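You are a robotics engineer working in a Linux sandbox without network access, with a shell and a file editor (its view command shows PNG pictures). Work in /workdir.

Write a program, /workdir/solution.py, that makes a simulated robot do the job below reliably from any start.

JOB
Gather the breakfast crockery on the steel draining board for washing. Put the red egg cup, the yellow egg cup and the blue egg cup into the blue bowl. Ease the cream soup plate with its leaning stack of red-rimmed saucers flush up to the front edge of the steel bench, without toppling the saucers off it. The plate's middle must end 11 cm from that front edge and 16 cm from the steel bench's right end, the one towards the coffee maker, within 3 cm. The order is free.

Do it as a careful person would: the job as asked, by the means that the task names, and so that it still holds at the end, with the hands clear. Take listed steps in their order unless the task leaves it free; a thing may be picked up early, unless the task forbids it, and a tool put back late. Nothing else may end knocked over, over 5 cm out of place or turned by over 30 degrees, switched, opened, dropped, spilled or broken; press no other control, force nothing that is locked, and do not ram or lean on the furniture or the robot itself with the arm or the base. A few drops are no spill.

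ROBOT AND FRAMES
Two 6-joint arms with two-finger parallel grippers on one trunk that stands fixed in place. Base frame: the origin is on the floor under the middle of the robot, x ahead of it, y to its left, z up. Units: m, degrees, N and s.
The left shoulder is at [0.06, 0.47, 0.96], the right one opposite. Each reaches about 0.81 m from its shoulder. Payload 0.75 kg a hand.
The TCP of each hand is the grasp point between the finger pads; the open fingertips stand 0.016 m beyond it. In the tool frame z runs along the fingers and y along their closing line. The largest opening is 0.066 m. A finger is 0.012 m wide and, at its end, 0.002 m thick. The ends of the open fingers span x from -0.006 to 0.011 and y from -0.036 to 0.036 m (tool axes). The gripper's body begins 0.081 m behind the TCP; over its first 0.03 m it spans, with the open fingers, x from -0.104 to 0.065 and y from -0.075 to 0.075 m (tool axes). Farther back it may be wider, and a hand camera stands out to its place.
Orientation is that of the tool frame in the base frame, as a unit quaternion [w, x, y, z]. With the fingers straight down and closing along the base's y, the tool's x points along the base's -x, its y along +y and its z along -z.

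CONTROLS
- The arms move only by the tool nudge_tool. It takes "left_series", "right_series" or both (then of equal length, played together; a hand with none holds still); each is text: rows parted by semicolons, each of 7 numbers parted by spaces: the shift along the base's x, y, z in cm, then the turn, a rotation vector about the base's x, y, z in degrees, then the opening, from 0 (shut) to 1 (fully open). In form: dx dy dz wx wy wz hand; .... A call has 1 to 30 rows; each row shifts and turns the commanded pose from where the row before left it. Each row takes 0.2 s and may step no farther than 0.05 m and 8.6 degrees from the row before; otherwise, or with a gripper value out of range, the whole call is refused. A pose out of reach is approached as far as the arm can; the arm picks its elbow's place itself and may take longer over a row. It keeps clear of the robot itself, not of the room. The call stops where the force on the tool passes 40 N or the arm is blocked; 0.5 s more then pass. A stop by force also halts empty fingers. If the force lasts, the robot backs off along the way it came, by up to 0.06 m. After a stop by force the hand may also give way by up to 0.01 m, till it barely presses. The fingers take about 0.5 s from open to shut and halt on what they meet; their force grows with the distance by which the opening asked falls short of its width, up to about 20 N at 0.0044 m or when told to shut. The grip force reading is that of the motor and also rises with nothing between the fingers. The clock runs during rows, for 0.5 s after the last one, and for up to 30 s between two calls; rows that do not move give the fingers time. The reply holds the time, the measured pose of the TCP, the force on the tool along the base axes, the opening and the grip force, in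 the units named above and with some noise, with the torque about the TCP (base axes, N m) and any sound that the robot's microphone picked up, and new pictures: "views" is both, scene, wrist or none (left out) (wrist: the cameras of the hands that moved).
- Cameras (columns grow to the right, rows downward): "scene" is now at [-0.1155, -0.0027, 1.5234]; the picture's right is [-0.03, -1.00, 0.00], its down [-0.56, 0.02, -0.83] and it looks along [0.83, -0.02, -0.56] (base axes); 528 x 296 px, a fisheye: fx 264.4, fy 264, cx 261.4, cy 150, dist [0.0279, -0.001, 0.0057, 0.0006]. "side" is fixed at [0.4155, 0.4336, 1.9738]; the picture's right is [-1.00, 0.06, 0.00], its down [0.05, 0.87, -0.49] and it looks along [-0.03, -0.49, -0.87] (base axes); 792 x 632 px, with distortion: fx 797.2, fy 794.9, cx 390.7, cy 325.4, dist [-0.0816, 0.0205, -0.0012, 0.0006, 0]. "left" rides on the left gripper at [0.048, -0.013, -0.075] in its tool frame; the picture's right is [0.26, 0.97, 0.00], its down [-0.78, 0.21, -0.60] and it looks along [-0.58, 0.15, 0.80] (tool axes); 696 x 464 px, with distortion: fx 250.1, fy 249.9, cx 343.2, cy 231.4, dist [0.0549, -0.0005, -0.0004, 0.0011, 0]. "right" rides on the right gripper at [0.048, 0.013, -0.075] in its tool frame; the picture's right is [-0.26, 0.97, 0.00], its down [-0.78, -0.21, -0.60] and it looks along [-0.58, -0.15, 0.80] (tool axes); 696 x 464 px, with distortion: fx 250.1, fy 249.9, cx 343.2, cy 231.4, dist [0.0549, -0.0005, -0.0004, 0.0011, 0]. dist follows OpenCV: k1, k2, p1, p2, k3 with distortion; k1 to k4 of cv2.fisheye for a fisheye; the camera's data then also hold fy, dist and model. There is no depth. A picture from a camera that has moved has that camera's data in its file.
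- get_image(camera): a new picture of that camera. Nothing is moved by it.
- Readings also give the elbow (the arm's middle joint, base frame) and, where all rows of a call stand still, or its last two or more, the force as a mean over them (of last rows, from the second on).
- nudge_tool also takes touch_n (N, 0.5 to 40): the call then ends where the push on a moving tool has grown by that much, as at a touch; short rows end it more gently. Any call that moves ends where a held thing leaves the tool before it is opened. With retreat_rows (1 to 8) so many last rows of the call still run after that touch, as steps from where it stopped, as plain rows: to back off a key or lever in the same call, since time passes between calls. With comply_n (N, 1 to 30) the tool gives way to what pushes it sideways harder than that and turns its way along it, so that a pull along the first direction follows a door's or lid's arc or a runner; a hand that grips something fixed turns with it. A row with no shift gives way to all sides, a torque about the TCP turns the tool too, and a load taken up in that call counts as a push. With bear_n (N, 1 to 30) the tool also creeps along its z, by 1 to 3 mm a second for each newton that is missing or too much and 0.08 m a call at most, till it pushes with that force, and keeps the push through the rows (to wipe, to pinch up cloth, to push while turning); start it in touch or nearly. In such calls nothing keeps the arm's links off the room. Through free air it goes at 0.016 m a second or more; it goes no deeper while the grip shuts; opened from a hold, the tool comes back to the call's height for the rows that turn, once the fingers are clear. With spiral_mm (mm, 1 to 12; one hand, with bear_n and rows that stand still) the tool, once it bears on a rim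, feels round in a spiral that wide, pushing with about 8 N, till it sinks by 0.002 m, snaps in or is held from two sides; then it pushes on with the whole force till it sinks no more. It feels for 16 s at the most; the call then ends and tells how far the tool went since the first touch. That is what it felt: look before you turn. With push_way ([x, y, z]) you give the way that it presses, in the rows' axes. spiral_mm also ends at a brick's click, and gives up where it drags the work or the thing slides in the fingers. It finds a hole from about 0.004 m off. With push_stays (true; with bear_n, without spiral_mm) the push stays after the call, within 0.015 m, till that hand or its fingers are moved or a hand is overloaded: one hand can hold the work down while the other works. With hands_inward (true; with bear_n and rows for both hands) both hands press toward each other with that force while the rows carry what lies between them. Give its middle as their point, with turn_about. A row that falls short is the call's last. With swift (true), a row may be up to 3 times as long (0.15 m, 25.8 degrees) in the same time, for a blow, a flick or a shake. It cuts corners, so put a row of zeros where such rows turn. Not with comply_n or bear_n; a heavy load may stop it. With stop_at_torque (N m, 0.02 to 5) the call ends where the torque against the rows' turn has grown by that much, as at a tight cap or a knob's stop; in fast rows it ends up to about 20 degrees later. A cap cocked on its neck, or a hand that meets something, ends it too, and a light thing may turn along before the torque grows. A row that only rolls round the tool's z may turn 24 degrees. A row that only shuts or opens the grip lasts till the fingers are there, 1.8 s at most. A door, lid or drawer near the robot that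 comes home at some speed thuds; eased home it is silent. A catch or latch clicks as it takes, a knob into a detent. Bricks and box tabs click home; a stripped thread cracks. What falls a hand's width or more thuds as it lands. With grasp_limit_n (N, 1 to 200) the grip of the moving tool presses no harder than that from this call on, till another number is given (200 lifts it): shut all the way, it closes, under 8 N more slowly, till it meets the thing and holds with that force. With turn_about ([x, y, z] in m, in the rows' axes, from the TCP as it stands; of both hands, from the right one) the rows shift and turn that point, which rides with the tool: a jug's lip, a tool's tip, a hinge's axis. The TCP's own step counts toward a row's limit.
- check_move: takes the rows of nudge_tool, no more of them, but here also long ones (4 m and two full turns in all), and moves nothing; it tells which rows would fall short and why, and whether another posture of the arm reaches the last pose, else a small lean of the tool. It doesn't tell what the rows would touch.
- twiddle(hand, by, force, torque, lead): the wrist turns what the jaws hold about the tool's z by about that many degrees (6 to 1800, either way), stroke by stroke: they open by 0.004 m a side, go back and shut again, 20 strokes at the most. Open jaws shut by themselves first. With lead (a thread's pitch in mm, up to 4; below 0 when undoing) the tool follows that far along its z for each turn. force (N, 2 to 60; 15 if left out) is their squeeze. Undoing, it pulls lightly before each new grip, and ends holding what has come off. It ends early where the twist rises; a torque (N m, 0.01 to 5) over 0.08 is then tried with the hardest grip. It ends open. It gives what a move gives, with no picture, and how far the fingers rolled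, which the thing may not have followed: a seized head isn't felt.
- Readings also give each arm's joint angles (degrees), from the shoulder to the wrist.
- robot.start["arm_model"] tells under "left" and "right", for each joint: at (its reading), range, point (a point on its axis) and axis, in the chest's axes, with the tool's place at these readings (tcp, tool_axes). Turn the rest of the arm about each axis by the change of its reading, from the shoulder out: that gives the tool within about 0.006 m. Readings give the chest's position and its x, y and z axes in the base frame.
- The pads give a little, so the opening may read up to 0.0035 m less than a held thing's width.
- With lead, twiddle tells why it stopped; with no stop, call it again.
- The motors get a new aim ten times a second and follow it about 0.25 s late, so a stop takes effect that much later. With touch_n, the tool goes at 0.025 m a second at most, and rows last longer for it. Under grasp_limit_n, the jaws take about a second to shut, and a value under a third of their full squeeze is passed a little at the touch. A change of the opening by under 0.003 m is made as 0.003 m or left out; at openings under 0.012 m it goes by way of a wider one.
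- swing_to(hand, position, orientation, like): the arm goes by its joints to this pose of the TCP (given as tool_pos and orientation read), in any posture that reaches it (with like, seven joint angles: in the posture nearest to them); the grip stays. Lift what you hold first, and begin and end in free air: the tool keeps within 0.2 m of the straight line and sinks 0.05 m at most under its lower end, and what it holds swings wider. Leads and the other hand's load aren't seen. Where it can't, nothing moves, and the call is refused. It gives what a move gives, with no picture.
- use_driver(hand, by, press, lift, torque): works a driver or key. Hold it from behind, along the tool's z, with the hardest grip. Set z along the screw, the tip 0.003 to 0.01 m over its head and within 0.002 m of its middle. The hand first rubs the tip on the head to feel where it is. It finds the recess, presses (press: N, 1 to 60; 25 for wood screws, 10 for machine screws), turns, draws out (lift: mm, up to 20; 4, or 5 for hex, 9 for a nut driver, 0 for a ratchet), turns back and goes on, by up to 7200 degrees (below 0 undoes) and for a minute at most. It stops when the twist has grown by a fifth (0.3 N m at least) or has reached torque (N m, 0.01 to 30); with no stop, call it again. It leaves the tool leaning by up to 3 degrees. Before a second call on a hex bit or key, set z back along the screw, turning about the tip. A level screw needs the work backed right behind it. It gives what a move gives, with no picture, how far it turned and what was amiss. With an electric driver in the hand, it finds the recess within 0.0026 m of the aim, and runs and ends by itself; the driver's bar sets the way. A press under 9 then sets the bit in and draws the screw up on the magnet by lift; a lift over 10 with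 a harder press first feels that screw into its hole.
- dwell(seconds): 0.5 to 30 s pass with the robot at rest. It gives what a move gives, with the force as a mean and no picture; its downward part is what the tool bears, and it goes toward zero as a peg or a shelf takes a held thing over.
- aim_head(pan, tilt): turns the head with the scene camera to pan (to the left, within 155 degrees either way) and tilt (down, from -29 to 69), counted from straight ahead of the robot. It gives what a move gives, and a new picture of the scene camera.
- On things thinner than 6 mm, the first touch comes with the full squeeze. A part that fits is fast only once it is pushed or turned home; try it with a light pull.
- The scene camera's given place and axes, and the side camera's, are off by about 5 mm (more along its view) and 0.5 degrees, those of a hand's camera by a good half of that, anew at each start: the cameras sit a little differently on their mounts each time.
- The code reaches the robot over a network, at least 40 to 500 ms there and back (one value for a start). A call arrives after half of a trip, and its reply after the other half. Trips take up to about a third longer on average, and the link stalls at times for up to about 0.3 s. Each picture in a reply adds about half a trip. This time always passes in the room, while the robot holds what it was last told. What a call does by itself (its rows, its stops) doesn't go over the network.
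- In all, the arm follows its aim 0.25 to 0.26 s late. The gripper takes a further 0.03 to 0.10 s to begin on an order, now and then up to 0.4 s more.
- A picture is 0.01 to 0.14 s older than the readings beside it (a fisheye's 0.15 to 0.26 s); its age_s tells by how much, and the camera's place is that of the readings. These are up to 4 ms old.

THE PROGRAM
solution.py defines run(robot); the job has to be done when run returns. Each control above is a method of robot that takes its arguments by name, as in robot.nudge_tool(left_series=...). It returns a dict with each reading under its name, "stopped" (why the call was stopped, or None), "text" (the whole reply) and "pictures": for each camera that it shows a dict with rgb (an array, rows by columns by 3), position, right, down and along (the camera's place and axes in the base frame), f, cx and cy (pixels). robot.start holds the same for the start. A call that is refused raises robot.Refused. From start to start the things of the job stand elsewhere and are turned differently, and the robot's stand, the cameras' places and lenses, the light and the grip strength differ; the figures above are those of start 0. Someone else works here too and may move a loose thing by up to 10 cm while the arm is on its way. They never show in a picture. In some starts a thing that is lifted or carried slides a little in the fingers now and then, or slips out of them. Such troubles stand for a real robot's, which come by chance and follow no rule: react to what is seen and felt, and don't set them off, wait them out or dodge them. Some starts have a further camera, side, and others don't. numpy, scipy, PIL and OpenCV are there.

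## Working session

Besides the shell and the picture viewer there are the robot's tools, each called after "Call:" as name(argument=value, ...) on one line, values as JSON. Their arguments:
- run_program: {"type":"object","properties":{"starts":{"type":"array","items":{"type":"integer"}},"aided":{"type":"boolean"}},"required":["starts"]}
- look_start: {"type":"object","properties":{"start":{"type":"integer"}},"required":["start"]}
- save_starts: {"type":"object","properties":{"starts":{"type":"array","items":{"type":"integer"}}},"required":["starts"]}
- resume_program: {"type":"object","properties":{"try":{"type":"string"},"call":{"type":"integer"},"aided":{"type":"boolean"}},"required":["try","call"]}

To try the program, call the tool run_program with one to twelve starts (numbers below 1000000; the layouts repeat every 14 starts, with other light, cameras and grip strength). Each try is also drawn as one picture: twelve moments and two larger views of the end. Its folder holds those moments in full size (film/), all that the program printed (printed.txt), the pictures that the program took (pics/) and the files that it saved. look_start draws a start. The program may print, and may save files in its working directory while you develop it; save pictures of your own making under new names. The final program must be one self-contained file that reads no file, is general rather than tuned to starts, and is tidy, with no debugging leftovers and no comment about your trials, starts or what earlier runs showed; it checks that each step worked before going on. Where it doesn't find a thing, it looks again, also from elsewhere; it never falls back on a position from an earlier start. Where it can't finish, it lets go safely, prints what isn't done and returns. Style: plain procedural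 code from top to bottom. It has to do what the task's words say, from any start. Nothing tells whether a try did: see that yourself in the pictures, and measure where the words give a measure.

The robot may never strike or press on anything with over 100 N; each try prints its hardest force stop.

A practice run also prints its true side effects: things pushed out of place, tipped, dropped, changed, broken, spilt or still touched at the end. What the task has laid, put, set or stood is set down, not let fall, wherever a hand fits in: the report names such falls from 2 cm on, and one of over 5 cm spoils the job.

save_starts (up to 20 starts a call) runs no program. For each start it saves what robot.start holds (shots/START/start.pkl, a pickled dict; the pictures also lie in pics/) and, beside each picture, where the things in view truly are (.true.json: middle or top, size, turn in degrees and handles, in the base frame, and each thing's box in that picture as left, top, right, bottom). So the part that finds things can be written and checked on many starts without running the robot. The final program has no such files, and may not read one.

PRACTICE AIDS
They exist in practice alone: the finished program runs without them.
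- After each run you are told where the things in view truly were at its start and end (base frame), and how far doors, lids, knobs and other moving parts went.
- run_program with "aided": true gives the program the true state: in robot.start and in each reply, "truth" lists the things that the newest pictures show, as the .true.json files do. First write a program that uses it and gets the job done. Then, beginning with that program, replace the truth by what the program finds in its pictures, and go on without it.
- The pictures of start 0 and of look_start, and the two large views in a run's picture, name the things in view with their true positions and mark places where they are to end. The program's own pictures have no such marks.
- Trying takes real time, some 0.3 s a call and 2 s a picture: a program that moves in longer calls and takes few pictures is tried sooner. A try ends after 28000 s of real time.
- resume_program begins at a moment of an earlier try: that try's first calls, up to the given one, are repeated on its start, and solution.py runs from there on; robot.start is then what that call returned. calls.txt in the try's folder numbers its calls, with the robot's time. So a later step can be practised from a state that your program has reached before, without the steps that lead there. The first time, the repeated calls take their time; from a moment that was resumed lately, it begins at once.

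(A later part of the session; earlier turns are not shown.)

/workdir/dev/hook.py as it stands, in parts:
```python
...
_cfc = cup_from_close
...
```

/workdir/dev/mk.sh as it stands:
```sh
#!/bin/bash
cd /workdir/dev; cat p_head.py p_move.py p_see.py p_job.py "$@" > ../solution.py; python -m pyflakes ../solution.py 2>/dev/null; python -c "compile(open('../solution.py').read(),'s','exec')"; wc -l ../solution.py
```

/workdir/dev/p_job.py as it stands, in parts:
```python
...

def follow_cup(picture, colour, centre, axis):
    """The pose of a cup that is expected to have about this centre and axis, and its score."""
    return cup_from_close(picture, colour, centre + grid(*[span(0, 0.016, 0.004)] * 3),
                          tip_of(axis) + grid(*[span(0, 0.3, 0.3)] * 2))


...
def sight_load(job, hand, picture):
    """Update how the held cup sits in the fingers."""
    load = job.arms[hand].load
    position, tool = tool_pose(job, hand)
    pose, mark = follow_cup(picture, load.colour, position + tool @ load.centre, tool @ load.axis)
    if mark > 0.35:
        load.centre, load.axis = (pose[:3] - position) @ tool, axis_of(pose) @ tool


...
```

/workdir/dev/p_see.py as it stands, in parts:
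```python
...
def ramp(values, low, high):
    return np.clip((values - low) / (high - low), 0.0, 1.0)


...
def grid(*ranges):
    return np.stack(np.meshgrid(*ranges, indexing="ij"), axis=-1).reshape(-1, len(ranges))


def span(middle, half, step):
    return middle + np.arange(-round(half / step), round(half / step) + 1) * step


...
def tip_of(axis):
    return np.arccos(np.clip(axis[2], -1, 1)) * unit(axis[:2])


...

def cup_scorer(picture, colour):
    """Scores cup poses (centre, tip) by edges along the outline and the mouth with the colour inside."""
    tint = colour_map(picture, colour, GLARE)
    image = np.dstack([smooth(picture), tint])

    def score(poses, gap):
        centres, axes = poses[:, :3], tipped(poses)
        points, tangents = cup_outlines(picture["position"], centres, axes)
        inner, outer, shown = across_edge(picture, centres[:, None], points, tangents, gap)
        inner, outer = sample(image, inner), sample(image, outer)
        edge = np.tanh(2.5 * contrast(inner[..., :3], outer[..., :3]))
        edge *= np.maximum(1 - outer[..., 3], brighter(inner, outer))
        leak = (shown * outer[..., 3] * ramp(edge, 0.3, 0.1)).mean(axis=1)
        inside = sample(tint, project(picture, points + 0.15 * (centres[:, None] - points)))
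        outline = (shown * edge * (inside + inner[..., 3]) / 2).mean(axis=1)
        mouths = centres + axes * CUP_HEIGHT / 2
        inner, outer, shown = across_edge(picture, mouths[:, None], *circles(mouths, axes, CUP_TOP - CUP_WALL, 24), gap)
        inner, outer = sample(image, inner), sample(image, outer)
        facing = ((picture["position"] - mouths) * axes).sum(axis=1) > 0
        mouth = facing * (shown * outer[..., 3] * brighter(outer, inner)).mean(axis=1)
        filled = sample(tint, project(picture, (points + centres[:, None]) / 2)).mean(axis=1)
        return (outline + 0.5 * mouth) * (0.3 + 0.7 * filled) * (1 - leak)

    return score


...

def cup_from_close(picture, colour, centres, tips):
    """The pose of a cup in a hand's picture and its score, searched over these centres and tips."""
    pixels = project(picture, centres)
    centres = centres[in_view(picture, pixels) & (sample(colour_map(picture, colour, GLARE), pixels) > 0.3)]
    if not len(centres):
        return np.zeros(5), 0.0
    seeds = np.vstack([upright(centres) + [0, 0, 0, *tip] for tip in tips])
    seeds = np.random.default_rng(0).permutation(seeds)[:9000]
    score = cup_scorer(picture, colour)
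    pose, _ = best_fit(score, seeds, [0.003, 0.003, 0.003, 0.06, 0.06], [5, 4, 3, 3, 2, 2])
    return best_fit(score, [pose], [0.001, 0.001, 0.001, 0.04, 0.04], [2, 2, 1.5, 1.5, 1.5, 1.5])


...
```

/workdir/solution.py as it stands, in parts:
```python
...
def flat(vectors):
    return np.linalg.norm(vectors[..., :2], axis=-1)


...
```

```bash
cd /workdir/dev; python - <<'E'
import re
def sub(f,old,new):
    s=open(f).read(); assert s.count(old)==1,(f,old,s.count(old)); open(f,'w').write(s.replace(old,new))
sub('p_see.py','''def cup_scorer(picture, colour):
    """Scores cup poses (centre, tip) by edges along the outline and the mouth with the colour inside."""
''','''def cup_scorer(picture, colour, held=False):
    """Scores cup poses (centre, tip) by edges along the outline and the mouth with the colour inside.

    Unless the cup is held, poses between standing and lying count less.
    """
''')
sub('p_see.py','''        return (outline + 0.5 * mouth) * (0.3 + 0.7 * filled) * (1 - leak)
''','''        toppling = 0.0 if held else ramp(np.abs(np.sin(2 * flat(poses[:, 3:]))), 0.35, 0.8)
        return (outline + 0.5 * mouth) * (0.3 + 0.7 * filled) * (1 - leak) * (1 - 0.4 * toppling)
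''')
sub('p_see.py','def cup_from_close(picture, colour, centres, tips):','def cup_from_close(picture, colour, centres, tips, held=False):')
sub('p_see.py','    score = cup_scorer(picture, colour)\n','    score = cup_scorer(picture, colour, held)\n')
f='p_job.py' if 'def follow_cup' in open('p_job.py').read() else 'p_see.py'
sub(f,'def follow_cup(picture, colour, centre, axis):','def follow_cup(picture, colour, centre, axis, held=False):')
sub(f,'tip_of(axis) + grid(*[span(0, 0.3, 0.3)] * 2))','tip_of(axis) + grid(*[span(0, 0.3, 0.3)] * 2), held)')
sub(f,'position + tool @ load.centre, tool @ load.axis)','position + tool @ load.centre, tool @ load.axis, held=True)')
sub('hook.py','''def cup_from_close(picture, colour, centres, tips):
    x, m = _cfc(picture, colour, centres, tips)''','''def cup_from_close(picture, colour, centres, tips, held=False):
    x, m = _cfc(picture, colour, centres, tips, held)''')
E
./mk.sh; awk 'length>120' ../solution.py; cp ../solution.py final_v3.py.txt; diff final_v2.py.txt final_v3.py.txt
```

```text
1104 ../solution.py
319c319,320
<     front, back = graze * arc, np.pi + (np.pi - graze) * arc
---
>     front = graze * arc
>     back = np.where(np.abs(above) > CUP_HEIGHT / 2, np.pi + (np.pi - graze) * arc, front)
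369a371,374
> def stands(axis):
>     return abs(axis[2]) > 0.7
> 
> 
383,384c388,392
< def cup_scorer(picture, colour):
<     """Scores cup poses (centre, tip) by edges along the outline and the mouth with the colour inside."""
---
> def cup_scorer(picture, colour, held=False):
>     """Scores cup poses (centre, tip) by edges along the outline and the mouth with the colour inside.
> 
>     Unless the cup is held, poses between standing and lying count less.
>     """
404c412,413
<         return (outline + 0.5 * mouth) * (0.3 + 0.7 * filled) * (1 - leak)
---
>         toppling = 0.0 if held else ramp(np.abs(np.sin(2 * flat(poses[:, 3:]))), 0.35, 0.8)
>         return (outline + 0.5 * mouth) * (0.3 + 0.7 * filled) * (1 - leak) * (1 - 0.4 * toppling)
521c530
< def cup_from_close(picture, colour, centres, tips):
---
> def cup_from_close(picture, colour, centres, tips, held=False):
529c538
<     score = cup_scorer(picture, colour)
---
>     score = cup_scorer(picture, colour, held)
670c679
< def follow_cup(picture, colour, centre, axis):
---
> def follow_cup(picture, colour, centre, axis, held=False):
673c682
<                           tip_of(axis) + grid(*[span(0, 0.3, 0.3)] * 2))
---
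>                           tip_of(axis) + grid(*[span(0, 0.3, 0.3)] * 2), held)
679c688
<     if mark < 0.45:
---
>     if mark < (0.45 if stands(axis) else 0.35):
689c698
<     pose, mark = follow_cup(picture, load.colour, position + tool @ load.centre, tool @ load.axis)
---
>     pose, mark = follow_cup(picture, load.colour, position + tool @ load.centre, tool @ load.axis, held=True)
738c747
<     return centre + UP * (GRIP_HEIGHT if abs(axis[2]) > 0.7 else 0.006)
---
>     return centre + UP * (GRIP_HEIGHT if stands(axis) else 0.006)
747,748c756,768
< def best_grasp(job, hand, colour, axis):
<     """Cost, yaw and tilt of the best grasp on that cup: in reach, clear of other things and fit for setting it down."""
---
> def grasp_yaws(straight, axis):
>     """The yaws from which a cup can be gripped, each with a cost; a lying one is best taken square and by its wall."""
>     if stands(axis):
>         return [(yaw, 0.0) for yaw in span(straight, 60, 10)]
>     return [(yaw_of(axis) + quarter + askew, abs(askew) / 10 + 3 * (quarter in (90, 270)))
>             for quarter in range(0, 360, 90) for askew in (-20, 0, 20)]
> 
> 
> def best_grasp(job, hand, colour, axis, begun=None):
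>     """Cost, yaw and tilt of the best grasp on that cup: in reach, clear of other things and fit for setting it down.
> 
>     An approach that was begun at some yaw is not given up for a slightly better one from another side.
>     """
754,755c774
<     yaws = span(straight, 60, 10) if abs(axis[2]) > 0.7 else yaw_of(axis) + np.arange(0, 360, 90)
<     for yaw in yaws:
---
>     for yaw, insecure in grasp_yaws(straight, axis):
756a776
>         detour = 10 * (begun is not None and heading(begun) @ heading(yaw) < 0.7)
761c781
<                 awkward = abs(tilt - wanted_tilt) / 10 + abs(aside - swerve) / 30 + 3 * (abs(axis @ tool[:, 1]) > 0.7)
---
>                 awkward = abs(tilt - wanted_tilt) / 10 + abs(aside - swerve) / 30
763c783,784
<                 options.append((awkward + tight, yaw, tilt))
---
>                 upsetting = 1000 * max(0.0, 0.01 - clearance([(job.rims["bowl"], BOWL.radius)], grip, tool))
>                 options.append((insecure + detour + awkward + tight + upsetting, yaw, tilt))
880c901
<     stage, axis = 0, UP
---
>     stage, axis, yaw = 0, UP, None
884c905
<             cost, yaw, tilt = best_grasp(job, hand, colour, axis)
---
>             cost, yaw, tilt = best_grasp(job, hand, colour, axis, yaw if stage else None)
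```

Call:
run_program(starts=[136,137,138,139,140,141,142,143,144,145,146,147], aided=false)

```text
start 136: the program ran to its end; ended at 258 s after 144 calls; force stops 0; side effects: none; picture: runs/032_start136/film.png
truly, at the start (base frame, m): egg cup middle [0.354, -0.152, 0.92], turned 106.0 degrees; bowl middle [0.621, 0.074, 0.932], turned 72.0 degrees; egg cup middle [0.487, 0.067, 0.92], turned -11.0 degrees; egg cup middle [0.368, -0.03, 0.92], turned -76.0 degrees; soup plate middle [0.55, -0.15, 0.92], turned -90.0 degrees; steel draining board top [0.5, -0.08, 0.9], turned -90.0 degrees; coffee maker switch middle [0.474, -0.386, 1.01], turned to -0.0 degrees (shut 0.0, open 24.0); saucer middle [0.555, -0.161, 0.925], turned -90.0 degrees; saucer middle [0.55, -0.156, 0.916], turned -90.0 degrees; small jar middle [0.38, -0.378, 0.851], turned -90.0 degrees; coffee maker middle [0.454, -0.505, 1.076], turned -136.0 degrees; filter holder middle [0.394, -0.571, 1.15], turned -116.0 degrees; coffee maker water arm with the filter lid middle [0.415, -0.55, 1.228], turned to 0.0 degrees (shut 0.0, open 75.0); coffee jug middle [0.396, -0.578, 1.024], turned -104.0 degrees; pull-out bread board middle [0.541, -0.097, 0.836], slid to 0.0 (shut 0.0, open 0.32); coffee maker tank lid middle [0.576, -0.488, 1.274], turned to 100.0 degrees (shut 0.0, open 105.0)
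truly, at the end (base frame, m): egg cup middle [0.572, 0.055, 0.953], turned 170.0 degrees; bowl middle [0.606, 0.071, 0.932], turned 78.0 degrees; egg cup middle [0.599, 0.09, 0.932], turned -6.0 degrees; egg cup middle [0.617, 0.049, 0.931], turned -51.0 degrees; soup plate middle [0.401, -0.142, 0.92], turned -93.0 degrees; steel draining board top [0.5, -0.08, 0.9], turned -90.0 degrees; filter holder middle [0.394, -0.571, 1.15], turned -116.0 degrees; coffee maker water arm with the filter lid middle [0.415, -0.55, 1.228], turned to 0.0 degrees (shut 0.0, open 75.0); coffee maker switch middle [0.474, -0.386, 1.01], turned to -0.0 degrees (shut 0.0, open 24.0); coffee jug middle [0.396, -0.578, 1.024], turned -104.0 degrees; small jar middle [0.38, -0.378, 0.851], turned -90.0 degrees; saucer middle [0.41, -0.147, 0.924], turned -85.0 degrees; coffee maker middle [0.454, -0.505, 1.076], turned -136.0 degrees; saucer middle [0.407, -0.144, 0.916], turned -85.0 degrees; dishwasher power button middle [0.296, -0.383, 0.757], slid to -0.0 (shut 0.0, open 0.004); dishwasher start button middle [0.296, -0.455, 0.757], slid to -0.0 (shut 0.0, open 0.004)
truly, parts that move: coffee maker switch turns from 0 (shut) to 24 (open) degrees: -0 at the start, -0 to -0 on the way, -0 at the end; coffee maker water arm with the filter lid turns from 0 (shut) to 75 (open) degrees: 0 at the start, 0 to 0 on the way, 0 at the end; pull-out bread board slides from 0 (shut) to 320 (open) mm: 0 at the start, 0 to 0 on the way, 0 at the end; coffee maker tank lid turns from 0 (shut) to 105 (open) degrees: 100 at the start, 100 to 100 on the way, 100 at the end; dishwasher power button slides from 0 (shut) to 4 (open) mm: -0 at the start, -0 to -0 on the way, -0 at the end; dishwasher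 start button slides from 0 (shut) to 4 (open) mm: -0 at the start, -0 to -0 on the way, -0 at the end; top sink bench drawer slides from 0 (shut) to 380 (open) mm: 0 at the start, 0 to 0 on the way, 0 at the end; second sink bench drawer slides from 0 (shut) to 380 (open) mm: 0 at the start, 0 to 0 on the way, 0 at the end
Done.

start 137: the program ran to its end; ended at 308 s after 154 calls; force stops 1, the hardest at 40 N; side effects: none; picture: runs/032_start137/film.png
truly, at the start (base frame, m): egg cup middle [0.34, -0.259, 0.92], turned -143.0 degrees; bowl middle [0.504, 0.085, 0.932], turned -178.0 degrees; egg cup middle [0.322, 0.094, 0.92], turned 155.0 degrees; egg cup middle [0.389, -0.117, 0.92], turned -105.0 degrees; soup plate middle [0.55, -0.15, 0.92], turned -90.0 degrees; steel draining board top [0.5, -0.08, 0.9], turned -90.0 degrees; coffee maker switch middle [0.474, -0.386, 1.01], turned to -0.0 degrees (shut 0.0, open 24.0); small jar middle [0.38, -0.378, 0.851], turned -90.0 degrees; coffee maker middle [0.454, -0.505, 1.076], turned -136.0 degrees; filter holder middle [0.394, -0.571, 1.15], turned -116.0 degrees; coffee maker water arm with the filter lid middle [0.415, -0.55, 1.228], turned to 0.0 degrees (shut 0.0, open 75.0); saucer middle [0.555, -0.161, 0.925], turned -90.0 degrees; saucer middle [0.55, -0.156, 0.916], turned -90.0 degrees; coffee jug middle [0.396, -0.578, 1.024], turned -104.0 degrees; coffee maker tank lid middle [0.576, -0.488, 1.274], turned to 100.0 degrees (shut 0.0, open 105.0); dishwasher power button middle [0.296, -0.383, 0.757], slid to -0.0 (shut 0.0, open 0.004)
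truly, at the end (base frame, m): egg cup middle [0.48, 0.098, 0.942], turned -92.0 degrees; bowl middle [0.508, 0.093, 0.932], turned 167.0 degrees; egg cup middle [0.51, 0.07, 0.93], turned 144.0 degrees; egg cup middle [0.527, 0.108, 0.938], turned -108.0 degrees; soup plate middle [0.395, -0.144, 0.92], turned -93.0 degrees; steel draining board top [0.5, -0.08, 0.9], turned -90.0 degrees; filter holder middle [0.394, -0.571, 1.15], turned -116.0 degrees; coffee maker water arm with the filter lid middle [0.415, -0.55, 1.228], turned to 0.0 degrees (shut 0.0, open 75.0); coffee maker switch middle [0.474, -0.386, 1.01], turned to -0.0 degrees (shut 0.0, open 24.0); coffee jug middle [0.396, -0.578, 1.024], turned -104.0 degrees; saucer middle [0.403, -0.148, 0.924], turned -84.0 degrees; small jar middle [0.38, -0.378, 0.851], turned -90.0 degrees; saucer middle [0.4, -0.145, 0.916], turned -84.0 degrees; coffee maker middle [0.454, -0.505, 1.076], turned -136.0 degrees; dishwasher power button middle [0.296, -0.383, 0.757], slid to -0.0 (shut 0.0, open 0.004); dishwasher start button middle [0.296, -0.455, 0.757], slid to -0.0 (shut 0.0, open 0.004)
truly, parts that move: coffee maker switch turns from 0 (shut) to 24 (open) degrees: -0 at the start, -0 to -0 on the way, -0 at the end; coffee maker water arm with the filter lid turns from 0 (shut) to 75 (open) degrees: 0 at the start, 0 to 0 on the way, 0 at the end; coffee maker tank lid turns from 0 (shut) to 105 (open) degrees: 100 at the start, 100 to 100 on the way, 100 at the end; dishwasher power button slides from 0 (shut) to 4 (open) mm: -0 at the start, -0 to -0 on the way, -0 at the end; dishwasher start button slides from 0 (shut) to 4 (open) mm: -0 at the start, -0 to -0 on the way, -0 at the end; pull-out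 bread board slides from 0 (shut) to 320 (open) mm: 0 at the start, 0 to 0 on the way, 0 at the end; top sink bench drawer slides from 0 (shut) to 380 (open) mm: 0 at the start, 0 to 0 on the way, 0 at the end; second sink bench drawer slides from 0 (shut) to 380 (open) mm: 0 at the start, 0 to 0 on the way, 0 at the end
Setback: the red egg cup has changed its place
Done.

start 138: the program ran to its end; ended at 263 s after 143 calls; force stops 0; side effects: none; picture: runs/032_start138/film.png
truly, at the start (base frame, m): egg cup middle [0.345, -0.101, 0.92], turned -177.0 degrees; bowl middle [0.578, 0.078, 0.932], turned -77.0 degrees; egg cup middle [0.33, 0.105, 0.92], turned 120.0 degrees; egg cup middle [0.451, 0.021, 0.92], turned 72.0 degrees; soup plate middle [0.55, -0.15, 0.92], turned -90.0 degrees; steel draining board top [0.5, -0.08, 0.9], turned -90.0 degrees; coffee maker switch middle [0.474, -0.386, 1.01], turned to -0.0 degrees (shut 0.0, open 24.0); saucer middle [0.555, -0.161, 0.925], turned -90.0 degrees; saucer middle [0.55, -0.156, 0.916], turned -90.0 degrees; small jar middle [0.38, -0.378, 0.851], turned -90.0 degrees; coffee maker middle [0.454, -0.505, 1.076], turned -136.0 degrees; filter holder middle [0.394, -0.571, 1.15], turned -116.0 degrees; coffee maker water arm with the filter lid middle [0.415, -0.55, 1.228], turned to 0.0 degrees (shut 0.0, open 75.0); pull-out bread board middle [0.541, -0.096, 0.836], slid to 0.0 (shut 0.0, open 0.32); coffee jug middle [0.396, -0.578, 1.024], turned -104.0 degrees; coffee maker tank lid middle [0.576, -0.488, 1.274], turned to 100.0 degrees (shut 0.0, open 105.0)
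truly, at the end (base frame, m): egg cup middle [0.591, 0.115, 0.94], turned 157.0 degrees; bowl middle [0.581, 0.091, 0.932], turned -90.0 degrees; egg cup middle [0.554, 0.097, 0.943], turned 152.0 degrees; egg cup middle [0.583, 0.068, 0.93], turned 91.0 degrees; soup plate middle [0.396, -0.143, 0.92], turned -92.0 degrees; steel draining board top [0.5, -0.08, 0.9], turned -90.0 degrees; filter holder middle [0.394, -0.571, 1.15], turned -116.0 degrees; coffee maker water arm with the filter lid middle [0.415, -0.55, 1.228], turned to 0.0 degrees (shut 0.0, open 75.0); coffee maker switch middle [0.474, -0.386, 1.01], turned to -0.0 degrees (shut 0.0, open 24.0); coffee jug middle [0.396, -0.578, 1.024], turned -104.0 degrees; small jar middle [0.38, -0.378, 0.851], turned -90.0 degrees; saucer middle [0.406, -0.15, 0.925], turned -88.0 degrees; coffee maker middle [0.454, -0.505, 1.076], turned -136.0 degrees; saucer middle [0.402, -0.146, 0.916], turned -88.0 degrees; dishwasher power button middle [0.296, -0.383, 0.757], slid to -0.0 (shut 0.0, open 0.004); dishwasher start button middle [0.296, -0.455, 0.757], slid to -0.0 (shut 0.0, open 0.004)
truly, parts that move: coffee maker switch turns from 0 (shut) to 24 (open) degrees: -0 at the start, -0 to -0 on the way, -0 at the end; coffee maker water arm with the filter lid turns from 0 (shut) to 75 (open) degrees: 0 at the start, 0 to 0 on the way, 0 at the end; pull-out bread board slides from 0 (shut) to 320 (open) mm: 0 at the start, 0 to 0 on the way, 0 at the end; coffee maker tank lid turns from 0 (shut) to 105 (open) degrees: 100 at the start, 100 to 100 on the way, 100 at the end; dishwasher power button slides from 0 (shut) to 4 (open) mm: -0 at the start, -0 to -0 on the way, -0 at the end; dishwasher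 start button slides from 0 (shut) to 4 (open) mm: -0 at the start, -0 to -0 on the way, -0 at the end; top sink bench drawer slides from 0 (shut) to 380 (open) mm: 0 at the start, 0 to 0 on the way, 0 at the end; second sink bench drawer slides from 0 (shut) to 380 (open) mm: 0 at the start, 0 to 0 on the way, 0 at the end
Setback: the red egg cup has changed its place
Done.

start 139: the program ran to its end; ended at 241 s after 126 calls; force stops 0; side effects: none; picture: runs/032_start139/film.png
truly, at the start (base frame, m): egg cup middle [0.322, -0.136, 0.92], turned -68.0 degrees; bowl middle [0.582, 0.118, 0.932], turned -81.0 degrees; egg cup middle [0.331, 0.157, 0.92], turned -137.0 degrees; egg cup middle [0.371, 0.07, 0.92], turned 168.0 degrees; soup plate middle [0.55, -0.1, 0.92], turned -90.0 degrees; steel draining board top [0.5, -0.03, 0.9], turned -90.0 degrees; coffee maker switch middle [0.474, -0.336, 1.01], turned to -0.0 degrees (shut 0.0, open 24.0); saucer middle [0.555, -0.111, 0.925], turned -90.0 degrees; saucer middle [0.55, -0.106, 0.916], turned -90.0 degrees; small jar middle [0.38, -0.328, 0.851], turned -90.0 degrees; coffee maker middle [0.454, -0.455, 1.076], turned -136.0 degrees; pull-out bread board middle [0.541, -0.046, 0.836], slid to 0.0 (shut 0.0, open 0.32); filter holder middle [0.394, -0.521, 1.15], turned -116.0 degrees; coffee maker water arm with the filter lid middle [0.415, -0.5, 1.228], turned to 0.0 degrees (shut 0.0, open 75.0)
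truly, at the end (base frame, m): egg cup middle [0.544, 0.113, 0.945], turned 11.0 degrees; bowl middle [0.573, 0.115, 0.932], turned -80.0 degrees; egg cup middle [0.579, 0.094, 0.93], turned -125.0 degrees; egg cup middle [0.587, 0.135, 0.939], turned 140.0 degrees; soup plate middle [0.39, -0.093, 0.92], turned -92.0 degrees; steel draining board top [0.5, -0.03, 0.9], turned -90.0 degrees; filter holder middle [0.394, -0.521, 1.15], turned -116.0 degrees; coffee maker water arm with the filter lid middle [0.415, -0.5, 1.228], turned to 0.0 degrees (shut 0.0, open 75.0); coffee jug middle [0.396, -0.528, 1.024], turned -104.0 degrees; coffee maker switch middle [0.474, -0.336, 1.01], turned to -0.0 degrees (shut 0.0, open 24.0); coffee maker middle [0.454, -0.455, 1.076], turned -136.0 degrees; saucer middle [0.399, -0.099, 0.924], turned -84.0 degrees; saucer middle [0.395, -0.096, 0.916], turned -84.0 degrees; dishwasher power button middle [0.296, -0.333, 0.757], slid to -0.0 (shut 0.0, open 0.004); dishwasher start button middle [0.296, -0.405, 0.757], slid to -0.0 (shut 0.0, open 0.004); kettle switch middle [0.368, -0.432, 1.536], turned to 0.0 degrees (shut 0.0, open 14.0)
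truly, parts that move: coffee maker switch turns from 0 (shut) to 24 (open) degrees: -0 at the start, -0 to -0 on the way, -0 at the end; pull-out bread board slides from 0 (shut) to 320 (open) mm: 0 at the start, 0 to 0 on the way, 0 at the end; coffee maker water arm with the filter lid turns from 0 (shut) to 75 (open) degrees: 0 at the start, 0 to 0 on the way, 0 at the end; dishwasher power button slides from 0 (shut) to 4 (open) mm: -0 at the start, -0 to -0 on the way, -0 at the end; dishwasher start button slides from 0 (shut) to 4 (open) mm: -0 at the start, -0 to -0 on the way, -0 at the end; coffee maker tank lid turns from 0 (shut) to 105 (open) degrees: 100 at the start, 100 to 100 on the way, 100 at the end; kettle switch turns from 0 (shut) to 14 (open) degrees: 0 at the start, 0 to 0 on the way, 0 at the end; top sink bench drawer slides from 0 (shut) to 380 (open) mm: 0 at the start, 0 to 0 on the way, 0 at the end
Done.

start 140: the program ran to its end; ended at 290 s after 154 calls; force stops 0; side effects: none; picture: runs/032_start140/film.png
truly, at the start (base frame, m): egg cup middle [0.399, -0.258, 0.92], turned -163.0 degrees; bowl middle [0.56, 0.074, 0.932], turned 163.0 degrees; egg cup middle [0.41, 0.062, 0.92], turned 26.0 degrees; egg cup middle [0.445, -0.05, 0.92], turned -105.0 degrees; soup plate middle [0.6, -0.15, 0.92], turned -90.0 degrees; steel draining board top [0.55, -0.08, 0.9], turned -90.0 degrees; coffee maker switch middle [0.524, -0.386, 1.01], turned to -0.0 degrees (shut 0.0, open 24.0); saucer middle [0.605, -0.161, 0.925], turned -90.0 degrees; saucer middle [0.6, -0.156, 0.916], turned -90.0 degrees; small jar middle [0.43, -0.378, 0.851], turned -90.0 degrees
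truly, at the end (base frame, m): egg cup middle [0.526, 0.077, 0.939], turned -108.0 degrees; bowl middle [0.551, 0.072, 0.932], turned 167.0 degrees; egg cup middle [0.555, 0.046, 0.932], turned 29.0 degrees; egg cup middle [0.577, 0.082, 0.94], turned -144.0 degrees; soup plate middle [0.449, -0.135, 0.92], turned -88.0 degrees; steel draining board top [0.55, -0.08, 0.9], turned -90.0 degrees; filter holder middle [0.444, -0.571, 1.15], turned -116.0 degrees; coffee maker water arm with the filter lid middle [0.465, -0.55, 1.228], turned to 0.0 degrees (shut 0.0, open 75.0); coffee maker switch middle [0.524, -0.386, 1.01], turned to -0.0 degrees (shut 0.0, open 24.0); coffee jug middle [0.446, -0.578, 1.024], turned -104.0 degrees; small jar middle [0.43, -0.378, 0.851], turned -90.0 degrees; saucer middle [0.456, -0.146, 0.925], turned -91.0 degrees; saucer middle [0.452, -0.142, 0.916], turned -91.0 degrees; coffee maker middle [0.504, -0.505, 1.076], turned -136.0 degrees; dishwasher power button middle [0.346, -0.383, 0.757], slid to -0.0 (shut 0.0, open 0.004)
truly, parts that move: coffee maker switch turns from 0 (shut) to 24 (open) degrees: -0 at the start, -0 to -0 on the way, -0 at the end; coffee maker water arm with the filter lid turns from 0 (shut) to 75 (open) degrees: 0 at the start, 0 to 0 on the way, 0 at the end; dishwasher power button slides from 0 (shut) to 4 (open) mm: -0 at the start, -0 to -0 on the way, -0 at the end; dishwasher start button slides from 0 (shut) to 4 (open) mm: -0 at the start, -0 to -0 on the way, -0 at the end; pull-out bread board slides from 0 (shut) to 320 (open) mm: 0 at the start, 0 to 0 on the way, 0 at the end; top sink bench drawer slides from 0 (shut) to 380 (open) mm: 0 at the start, 0 to 0 on the way, 0 at the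 end; second sink bench drawer slides from 0 (shut) to 380 (open) mm: 0 at the start, 0 to 0 on the way, 0 at the end
Done.

start 141: the program ran to its end; ended at 286 s after 155 calls; force stops 0; side effects: none; picture: runs/032_start141/film.png
truly, at the start (base frame, m): egg cup middle [0.371, -0.266, 0.92], turned 87.0 degrees; bowl middle [0.55, 0.053, 0.932], turned 93.0 degrees; egg cup middle [0.406, 0.029, 0.92], turned -52.0 degrees; egg cup middle [0.382, -0.047, 0.92], turned -101.0 degrees; soup plate middle [0.55, -0.15, 0.92], turned -90.0 degrees; steel draining board top [0.5, -0.08, 0.9], turned -90.0 degrees; coffee maker switch middle [0.474, -0.386, 1.01], turned to -0.0 degrees (shut 0.0, open 24.0); saucer middle [0.555, -0.161, 0.925], turned -90.0 degrees; saucer middle [0.55, -0.156, 0.916], turned -90.0 degrees; small jar middle [0.38, -0.378, 0.851], turned -90.0 degrees; coffee maker middle [0.454, -0.505, 1.076], turned -136.0 degrees; coffee maker water arm with the filter lid middle [0.415, -0.55, 1.228], turned to 0.0 degrees (shut 0.0, open 75.0); filter holder middle [0.394, -0.571, 1.15], turned -116.0 degrees; pull-out bread board middle [0.541, -0.096, 0.836], slid to 0.0 (shut 0.0, open 0.32); coffee jug middle [0.396, -0.578, 1.024], turned -104.0 degrees; coffee maker tank lid middle [0.576, -0.488, 1.274], turned to 100.0 degrees (shut 0.0, open 105.0)
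truly, at the end (base frame, m): egg cup middle [0.519, 0.059, 0.945], turned 168.0 degrees; bowl middle [0.548, 0.063, 0.932], turned 89.0 degrees; egg cup middle [0.557, 0.045, 0.929], turned -61.0 degrees; egg cup middle [0.559, 0.086, 0.94], turned -107.0 degrees; soup plate middle [0.395, -0.145, 0.92], turned -92.0 degrees; steel draining board top [0.5, -0.08, 0.9], turned -90.0 degrees; filter holder middle [0.394, -0.571, 1.15], turned -116.0 degrees; coffee maker water arm with the filter lid middle [0.415, -0.55, 1.228], turned to 0.0 degrees (shut 0.0, open 75.0); coffee maker switch middle [0.474, -0.386, 1.01], turned to -0.0 degrees (shut 0.0, open 24.0); coffee jug middle [0.396, -0.578, 1.024], turned -104.0 degrees; saucer middle [0.403, -0.15, 0.924], turned -88.0 degrees; small jar middle [0.38, -0.378, 0.851], turned -90.0 degrees; saucer middle [0.401, -0.148, 0.916], turned -87.0 degrees; coffee maker middle [0.454, -0.505, 1.076], turned -136.0 degrees; dishwasher power button middle [0.296, -0.383, 0.757], slid to -0.0 (shut 0.0, open 0.004); dishwasher start button middle [0.296, -0.455, 0.757], slid to -0.0 (shut 0.0, open 0.004)
truly, parts that move: coffee maker switch turns from 0 (shut) to 24 (open) degrees: -0 at the start, -0 to -0 on the way, -0 at the end; coffee maker water arm with the filter lid turns from 0 (shut) to 75 (open) degrees: 0 at the start, 0 to 0 on the way, 0 at the end; pull-out bread board slides from 0 (shut) to 320 (open) mm: 0 at the start, 0 to 0 on the way, 0 at the end; coffee maker tank lid turns from 0 (shut) to 105 (open) degrees: 100 at the start, 100 to 100 on the way, 100 at the end; dishwasher power button slides from 0 (shut) to 4 (open) mm: -0 at the start, -0 to -0 on the way, -0 at the end; dishwasher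 start button slides from 0 (shut) to 4 (open) mm: -0 at the start, -0 to -0 on the way, -0 at the end; top sink bench drawer slides from 0 (shut) to 380 (open) mm: 0 at the start, 0 to 0 on the way, 0 at the end; second sink bench drawer slides from 0 (shut) to 380 (open) mm: 0 at the start, 0 to 0 on the way, 0 at the end
Setback: the yellow egg cup has changed its place
Done.

start 142: the program ran to its end; ended at 250 s after 144 calls; force stops 0; side effects: none; picture: runs/032_start142/film.png
truly, at the start (base frame, m): egg cup middle [0.305, -0.252, 0.92], turned -79.0 degrees; bowl middle [0.515, 0.069, 0.932], turned -11.0 degrees; egg cup middle [0.357, 0.001, 0.92], turned 97.0 degrees; egg cup middle [0.279, -0.037, 0.92], turned 149.0 degrees; soup plate middle [0.5, -0.15, 0.92], turned -90.0 degrees; steel draining board top [0.45, -0.08, 0.9], turned -90.0 degrees; coffee maker switch middle [0.424, -0.386, 1.01], turned to -0.0 degrees (shut 0.0, open 24.0); saucer middle [0.505, -0.161, 0.925], turned -90.0 degrees; saucer middle [0.5, -0.156, 0.916], turned -90.0 degrees; coffee maker middle [0.404, -0.505, 1.076], turned -136.0 degrees; small jar middle [0.33, -0.378, 0.851], turned -90.0 degrees; filter holder middle [0.344, -0.571, 1.15], turned -116.0 degrees; coffee maker water arm with the filter lid middle [0.365, -0.55, 1.228], turned to 0.0 degrees (shut 0.0, open 75.0); coffee jug middle [0.346, -0.578, 1.024], turned -104.0 degrees; coffee maker tank lid middle [0.526, -0.488, 1.274], turned to 100.0 degrees (shut 0.0, open 105.0); pull-out bread board middle [0.491, -0.096, 0.836], slid to 0.0 (shut 0.0, open 0.32)
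truly, at the end (base frame, m): egg cup middle [0.486, 0.084, 0.943], turned -17.0 degrees; bowl middle [0.517, 0.075, 0.932], turned -8.0 degrees; egg cup middle [0.534, 0.095, 0.938], turned 79.0 degrees; egg cup middle [0.522, 0.055, 0.929], turned 171.0 degrees; soup plate middle [0.345, -0.148, 0.92], turned -92.0 degrees; steel draining board top [0.45, -0.08, 0.9], turned -90.0 degrees; filter holder middle [0.344, -0.571, 1.15], turned -116.0 degrees; coffee maker switch middle [0.424, -0.386, 1.01], turned to -0.0 degrees (shut 0.0, open 24.0); coffee maker water arm with the filter lid middle [0.365, -0.55, 1.228], turned to 0.0 degrees (shut 0.0, open 75.0); coffee jug middle [0.346, -0.578, 1.024], turned -104.0 degrees; coffee maker middle [0.404, -0.505, 1.076], turned -136.0 degrees; saucer middle [0.357, -0.153, 0.925], turned -85.0 degrees; saucer middle [0.351, -0.149, 0.917], turned -86.0 degrees; small jar middle [0.33, -0.378, 0.851], turned -90.0 degrees; coffee maker tank lid middle [0.526, -0.488, 1.274], turned to 100.0 degrees (shut 0.0, open 105.0); dishwasher power button middle [0.246, -0.383, 0.757], slid to -0.0 (shut 0.0, open 0.004)
truly, parts that move: coffee maker switch turns from 0 (shut) to 24 (open) degrees: -0 at the start, -0 to -0 on the way, -0 at the end; coffee maker water arm with the filter lid turns from 0 (shut) to 75 (open) degrees: 0 at the start, 0 to 0 on the way, 0 at the end; coffee maker tank lid turns from 0 (shut) to 105 (open) degrees: 100 at the start, 100 to 100 on the way, 100 at the end; pull-out bread board slides from 0 (shut) to 320 (open) mm: 0 at the start, 0 to 0 on the way, 0 at the end; dishwasher power button slides from 0 (shut) to 4 (open) mm: -0 at the start, -0 to -0 on the way, -0 at the end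; dishwasher start button slides from 0 (shut) to 4 (open) mm: -0 at the start, -0 to -0 on the way, -0 at the end; top sink bench drawer slides from 0 (shut) to 380 (open) mm: 0 at the start, 0 to 0 on the way, 0 at the end; second sink bench drawer slides from 0 (shut) to 380 (open) mm: 0 at the start, 0 to 0 on the way, 0 at the end
Done.

start 143: the program ran to its end; ended at 231 s after 134 calls; force stops 0; side effects: none; picture: runs/032_start143/film.png
truly, at the start (base frame, m): egg cup middle [0.296, -0.1, 0.92], turned -81.0 degrees; bowl middle [0.555, 0.105, 0.932], turned 179.0 degrees; egg cup middle [0.347, 0.138, 0.92], turned -159.0 degrees; egg cup middle [0.283, 0.033, 0.92], turned 67.0 degrees; soup plate middle [0.5, -0.1, 0.92], turned -90.0 degrees; steel draining board top [0.45, -0.03, 0.9], turned -90.0 degrees; coffee maker switch middle [0.424, -0.336, 1.01], turned to -0.0 degrees (shut 0.0, open 24.0); saucer middle [0.505, -0.111, 0.925], turned -90.0 degrees; saucer middle [0.5, -0.106, 0.916], turned -90.0 degrees; pull-out bread board middle [0.491, -0.047, 0.836], slid to 0.0 (shut 0.0, open 0.32); small jar middle [0.33, -0.328, 0.851], turned -90.0 degrees; coffee maker middle [0.404, -0.455, 1.076], turned -136.0 degrees; coffee maker water arm with the filter lid middle [0.365, -0.5, 1.228], turned to 0.0 degrees (shut 0.0, open 75.0); filter holder middle [0.344, -0.521, 1.15], turned -116.0 degrees; top sink bench drawer middle [0.458, -0.046, 0.745], slid to 0.0 (shut 0.0, open 0.38); sink squeegee middle [0.695, -0.001, 1.001], turned -90.0 degrees
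truly, at the end (base frame, m): egg cup middle [0.522, 0.109, 0.939], turned -48.0 degrees; bowl middle [0.547, 0.107, 0.932], turned 176.0 degrees; egg cup middle [0.57, 0.121, 0.938], turned 174.0 degrees; egg cup middle [0.553, 0.082, 0.931], turned 58.0 degrees; soup plate middle [0.345, -0.096, 0.92], turned -91.0 degrees; steel draining board top [0.45, -0.03, 0.9], turned -90.0 degrees; filter holder middle [0.344, -0.521, 1.15], turned -116.0 degrees; coffee maker water arm with the filter lid middle [0.365, -0.5, 1.228], turned to 0.0 degrees (shut 0.0, open 75.0); coffee maker switch middle [0.424, -0.336, 1.01], turned to -0.0 degrees (shut 0.0, open 24.0); coffee jug middle [0.346, -0.528, 1.024], turned -104.0 degrees; coffee maker middle [0.404, -0.455, 1.076], turned -136.0 degrees; small jar middle [0.33, -0.328, 0.851], turned -90.0 degrees; saucer middle [0.354, -0.103, 0.925], turned -88.0 degrees; saucer middle [0.35, -0.099, 0.916], turned -88.0 degrees; coffee maker tank lid middle [0.526, -0.438, 1.274], turned to 100.0 degrees (shut 0.0, open 105.0); dishwasher power button middle [0.246, -0.333, 0.757], slid to -0.0 (shut 0.0, open 0.004)
truly, parts that move: coffee maker switch turns from 0 (shut) to 24 (open) degrees: -0 at the start, -0 to -0 on the way, -0 at the end; pull-out bread board slides from 0 (shut) to 320 (open) mm: 0 at the start, 0 to 0 on the way, 0 at the end; coffee maker water arm with the filter lid turns from 0 (shut) to 75 (open) degrees: 0 at the start, 0 to 0 on the way, 0 at the end; top sink bench drawer slides from 0 (shut) to 380 (open) mm: 0 at the start, 0 to 0 on the way, 0 at the end; coffee maker tank lid turns from 0 (shut) to 105 (open) degrees: 100 at the start, 100 to 100 on the way, 100 at the end; dishwasher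 power button slides from 0 (shut) to 4 (open) mm: -0 at the start, -0 to -0 on the way, -0 at the end; dishwasher start button slides from 0 (shut) to 4 (open) mm: -0 at the start, -0 to -0 on the way, -0 at the end; kettle switch turns from 0 (shut) to 14 (open) degrees: 0 at the start, 0 to 0 on the way, 0 at the end
Setback: the red egg cup is not where it was
Done.

start 144: the program ran to its end; ended at 236 s after 138 calls; force stops 0; side effects: none; picture: runs/032_start144/film.png
truly, at the start (base frame, m): egg cup middle [0.426, -0.251, 0.92], turned 109.0 degrees; bowl middle [0.645, 0.075, 0.932], turned 10.0 degrees; egg cup middle [0.52, 0.086, 0.92], turned -15.0 degrees; egg cup middle [0.38, -0.041, 0.92], turned -153.0 degrees; soup plate middle [0.6, -0.15, 0.92], turned -90.0 degrees; steel draining board top [0.55, -0.08, 0.9], turned -90.0 degrees; coffee maker switch middle [0.524, -0.386, 1.01], turned to -0.0 degrees (shut 0.0, open 24.0); small jar middle [0.43, -0.378, 0.851], turned -90.0 degrees; saucer middle [0.605, -0.161, 0.925], turned -90.0 degrees; saucer middle [0.6, -0.156, 0.916], turned -90.0 degrees; coffee maker middle [0.504, -0.505, 1.076], turned -136.0 degrees; filter holder middle [0.444, -0.571, 1.15], turned -116.0 degrees; coffee maker water arm with the filter lid middle [0.465, -0.55, 1.228], turned to 0.0 degrees (shut 0.0, open 75.0); coffee jug middle [0.446, -0.578, 1.024], turned -104.0 degrees; dishwasher power button middle [0.346, -0.383, 0.757], slid to -0.0 (shut 0.0, open 0.004); pull-out bread board middle [0.591, -0.097, 0.836], slid to 0.0 (shut 0.0, open 0.32)
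truly, at the end (base frame, m): egg cup middle [0.6, 0.079, 0.952], turned 159.0 degrees; bowl middle [0.638, 0.077, 0.932], turned 1.0 degrees; egg cup middle [0.645, 0.098, 0.935], turned 23.0 degrees; egg cup middle [0.64, 0.057, 0.929], turned -147.0 degrees; soup plate middle [0.445, -0.14, 0.92], turned -91.0 degrees; steel draining board top [0.55, -0.08, 0.9], turned -90.0 degrees; filter holder middle [0.444, -0.571, 1.15], turned -116.0 degrees; coffee maker water arm with the filter lid middle [0.465, -0.55, 1.228], turned to 0.0 degrees (shut 0.0, open 75.0); coffee maker switch middle [0.524, -0.386, 1.01], turned to -0.0 degrees (shut 0.0, open 24.0); coffee jug middle [0.446, -0.578, 1.024], turned -104.0 degrees; small jar middle [0.43, -0.378, 0.851], turned -90.0 degrees; saucer middle [0.454, -0.15, 0.925], turned -89.0 degrees; saucer middle [0.449, -0.146, 0.916], turned -90.0 degrees; coffee maker middle [0.504, -0.505, 1.076], turned -136.0 degrees; dishwasher power button middle [0.346, -0.383, 0.757], slid to -0.0 (shut 0.0, open 0.004)
truly, parts that move: coffee maker switch turns from 0 (shut) to 24 (open) degrees: -0 at the start, -0 to -0 on the way, -0 at the end; coffee maker water arm with the filter lid turns from 0 (shut) to 75 (open) degrees: 0 at the start, 0 to 0 on the way, 0 at the end; dishwasher power button slides from 0 (shut) to 4 (open) mm: -0 at the start, -0 to -0 on the way, -0 at the end; pull-out bread board slides from 0 (shut) to 320 (open) mm: 0 at the start, 0 to 0 on the way, 0 at the end; top sink bench drawer slides from 0 (shut) to 380 (open) mm: 0 at the start, 0 to 0 on the way, 0 at the end; second sink bench drawer slides from 0 (shut) to 380 (open) mm: 0 at the start, 0 to 0 on the way, 0 at the end; tap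 spout turns from -50 (shut) to 50 (open) degrees: 18 at the start, 18 to 18 on the way, 18 at the end; tap lever turns from 0 (shut) to 25 (open) degrees: -0 at the start, -0 to -0 on the way, -0 at the end
Done.

start 145: the program ran to its end; ended at 285 s after 159 calls; force stops 1, the hardest at 40 N; side effects: none; picture: runs/032_start145/film.png
truly, at the start (base frame, m): egg cup middle [0.421, -0.229, 0.92], turned -179.0 degrees; bowl middle [0.565, 0.06, 0.932], turned -86.0 degrees; egg cup middle [0.439, 0.095, 0.92], turned -16.0 degrees; egg cup middle [0.372, -0.032, 0.92], turned -157.0 degrees; soup plate middle [0.6, -0.15, 0.92], turned -90.0 degrees; steel draining board top [0.55, -0.08, 0.9], turned -90.0 degrees; coffee maker switch middle [0.524, -0.386, 1.01], turned to -0.0 degrees (shut 0.0, open 24.0); saucer middle [0.605, -0.161, 0.925], turned -90.0 degrees; saucer middle [0.6, -0.156, 0.916], turned -90.0 degrees; small jar middle [0.43, -0.378, 0.851], turned -90.0 degrees
truly, at the end (base frame, m): egg cup middle [0.529, 0.056, 0.946], turned -100.0 degrees; bowl middle [0.559, 0.059, 0.932], turned -85.0 degrees; egg cup middle [0.564, 0.038, 0.93], turned -10.0 degrees; egg cup middle [0.573, 0.079, 0.938], turned -172.0 degrees; soup plate middle [0.442, -0.144, 0.92], turned -93.0 degrees; steel draining board top [0.55, -0.08, 0.9], turned -90.0 degrees; filter holder middle [0.444, -0.571, 1.15], turned -116.0 degrees; coffee maker water arm with the filter lid middle [0.465, -0.55, 1.228], turned to 0.0 degrees (shut 0.0, open 75.0); coffee maker switch middle [0.524, -0.386, 1.01], turned to -0.0 degrees (shut 0.0, open 24.0); coffee jug middle [0.446, -0.578, 1.024], turned -104.0 degrees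; small jar middle [0.43, -0.378, 0.851], turned -90.0 degrees; saucer middle [0.451, -0.15, 0.924], turned -86.0 degrees; saucer middle [0.447, -0.146, 0.916], turned -87.0 degrees; coffee maker middle [0.504, -0.505, 1.076], turned -136.0 degrees; dishwasher power button middle [0.346, -0.383, 0.757], slid to -0.0 (shut 0.0, open 0.004)
truly, parts that move: coffee maker switch turns from 0 (shut) to 24 (open) degrees: -0 at the start, -0 to -0 on the way, -0 at the end; coffee maker water arm with the filter lid turns from 0 (shut) to 75 (open) degrees: 0 at the start, 0 to 0 on the way, 0 at the end; dishwasher power button slides from 0 (shut) to 4 (open) mm: -0 at the start, -0 to -0 on the way, -0 at the end; pull-out bread board slides from 0 (shut) to 320 (open) mm: 0 at the start, 0 to 0 on the way, 0 at the end; top sink bench drawer slides from 0 (shut) to 380 (open) mm: 0 at the start, 0 to 0 on the way, 0 at the end; second sink bench drawer slides from 0 (shut) to 380 (open) mm: 0 at the start, 0 to 0 on the way, 0 at the end; dishwasher start button slides from 0 (shut) to 4 (open) mm: -0 at the start, -0 to -0 on the way, -0 at the end
Setback: the blue egg cup has changed its place
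Done.

start 146: the program ran to its end; ended at 281 s after 156 calls; force stops 0; side effects: none; picture: runs/032_start146/film.png
truly, at the start (base frame, m): egg cup middle [0.414, -0.16, 0.92], turned -127.0 degrees; bowl middle [0.588, 0.014, 0.932], turned 141.0 degrees; egg cup middle [0.43, 0.026, 0.92], turned -71.0 degrees; egg cup middle [0.406, -0.072, 0.92], turned 74.0 degrees; soup plate middle [0.6, -0.2, 0.92], turned -90.0 degrees; steel draining board top [0.55, -0.13, 0.9], turned -90.0 degrees; coffee maker switch middle [0.524, -0.436, 1.01], turned to -0.0 degrees (shut 0.0, open 24.0); saucer middle [0.605, -0.211, 0.925], turned -90.0 degrees; saucer middle [0.6, -0.206, 0.916], turned -90.0 degrees; small jar middle [0.43, -0.428, 0.851], turned -90.0 degrees; pull-out bread board middle [0.591, -0.146, 0.836], slid to 0.0 (shut 0.0, open 0.32); coffee maker middle [0.504, -0.555, 1.076], turned -136.0 degrees
truly, at the end (base frame, m): egg cup middle [0.541, 0.028, 0.952], turned -100.0 degrees; bowl middle [0.575, 0.015, 0.932], turned 142.0 degrees; egg cup middle [0.582, -0.009, 0.931], turned -69.0 degrees; egg cup middle [0.581, 0.036, 0.934], turned 92.0 degrees; soup plate middle [0.445, -0.189, 0.92], turned -89.0 degrees; steel draining board top [0.55, -0.13, 0.9], turned -90.0 degrees; saucer middle [0.451, -0.201, 0.925], turned -91.0 degrees; saucer middle [0.447, -0.196, 0.916], turned -91.0 degrees; coffee maker switch middle [0.524, -0.436, 1.01], turned to -0.0 degrees (shut 0.0, open 24.0); filter holder middle [0.444, -0.621, 1.15], turned -116.0 degrees; coffee maker water arm with the filter lid middle [0.465, -0.6, 1.228], turned to 0.0 degrees (shut 0.0, open 75.0); small jar middle [0.43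, -0.428, 0.851], turned -90.0 degrees; coffee jug middle [0.446, -0.628, 1.024], turned -104.0 degrees; coffee maker middle [0.504, -0.555, 1.076], turned -136.0 degrees
truly, parts that move: coffee maker switch turns from 0 (shut) to 24 (open) degrees: -0 at the start, -0 to -0 on the way, -0 at the end; pull-out bread board slides from 0 (shut) to 320 (open) mm: 0 at the start, 0 to 0 on the way, 0 at the end; coffee maker water arm with the filter lid turns from 0 (shut) to 75 (open) degrees: 0 at the start, 0 to 0 on the way, 0 at the end; dishwasher power button slides from 0 (shut) to 4 (open) mm: -0 at the start, -0 to -0 on the way, -0 at the end; top sink bench drawer slides from 0 (shut) to 380 (open) mm: 0 at the start, 0 to 0 on the way, 0 at the end; second sink bench drawer slides from 0 (shut) to 380 (open) mm: 0 at the start, 0 to 0 on the way, 0 at the end; tap spout turns from -50 (shut) to 50 (open) degrees: 18 at the start, 18 to 18 on the way, 18 at the end; tap lever turns from 0 (shut) to 25 (open) degrees: -0 at the start, -0 to -0 on the way, -0 at the end
Setback: the blue egg cup has changed its place
Done.

start 147: the program ran to its end; ended at 218 s after 128 calls; force stops 0; side effects: none; picture: runs/032_start147/film.png
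truly, at the start (base frame, m): egg cup middle [0.341, -0.132, 0.92], turned 156.0 degrees; bowl middle [0.472, 0.133, 0.932], turned 88.0 degrees; egg cup middle [0.335, 0.123, 0.92], turned 13.0 degrees; egg cup middle [0.408, -0.053, 0.92], turned 94.0 degrees; soup plate middle [0.55, -0.1, 0.92], turned -90.0 degrees; steel draining board top [0.5, -0.03, 0.9], turned -90.0 degrees; coffee maker switch middle [0.474, -0.336, 1.01], turned to -0.0 degrees (shut 0.0, open 24.0); saucer middle [0.555, -0.111, 0.925], turned -90.0 degrees; saucer middle [0.55, -0.106, 0.916], turned -90.0 degrees; small jar middle [0.38, -0.328, 0.851], turned -90.0 degrees; coffee maker middle [0.454, -0.455, 1.076], turned -136.0 degrees; pull-out bread board middle [0.541, -0.046, 0.836], slid to 0.0 (shut 0.0, open 0.32); filter holder middle [0.394, -0.521, 1.15], turned -116.0 degrees; coffee maker water arm with the filter lid middle [0.415, -0.5, 1.228], turned to 0.0 degrees (shut 0.0, open 75.0)
truly, at the end (base frame, m): egg cup middle [0.443, 0.151, 0.947], turned -176.0 degrees; bowl middle [0.472, 0.14, 0.932], turned 79.0 degrees; egg cup middle [0.47, 0.122, 0.927], turned 18.0 degrees; egg cup middle [0.483, 0.161, 0.938], turned 88.0 degrees; soup plate middle [0.391, -0.09, 0.92], turned -91.0 degrees; steel draining board top [0.5, -0.03, 0.9], turned -90.0 degrees; filter holder middle [0.394, -0.521, 1.15], turned -116.0 degrees; coffee maker water arm with the filter lid middle [0.415, -0.5, 1.228], turned to 0.0 degrees (shut 0.0, open 75.0); coffee jug middle [0.396, -0.528, 1.024], turned -104.0 degrees; coffee maker switch middle [0.474, -0.336, 1.01], turned to -0.0 degrees (shut 0.0, open 24.0); coffee maker middle [0.454, -0.455, 1.076], turned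 -136.0 degrees; small jar middle [0.38, -0.328, 0.851], turned -90.0 degrees; saucer middle [0.399, -0.1, 0.924], turned -91.0 degrees; saucer middle [0.395, -0.096, 0.916], turned -91.0 degrees; dishwasher power button middle [0.296, -0.333, 0.757], slid to -0.0 (shut 0.0, open 0.004); dishwasher start button middle [0.296, -0.405, 0.757], slid to -0.0 (shut 0.0, open 0.004)
truly, parts that move: coffee maker switch turns from 0 (shut) to 24 (open) degrees: -0 at the start, -0 to -0 on the way, -0 at the end; pull-out bread board slides from 0 (shut) to 320 (open) mm: 0 at the start, 0 to 0 on the way, 0 at the end; coffee maker water arm with the filter lid turns from 0 (shut) to 75 (open) degrees: 0 at the start, 0 to 0 on the way, 0 at the end; dishwasher power button slides from 0 (shut) to 4 (open) mm: -0 at the start, -0 to -0 on the way, -0 at the end; dishwasher start button slides from 0 (shut) to 4 (open) mm: -0 at the start, -0 to -0 on the way, -0 at the end; coffee maker tank lid turns from 0 (shut) to 105 (open) degrees: 100 at the start, 100 to 100 on the way, 100 at the end; kettle switch turns from 0 (shut) to 14 (open) degrees: 0 at the start, 0 to 0 on the way, 0 at the end; top sink bench drawer slides from 0 (shut) to 380 (open) mm: 0 at the start, 0 to 0 on the way, 0 at the end
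Done.
```

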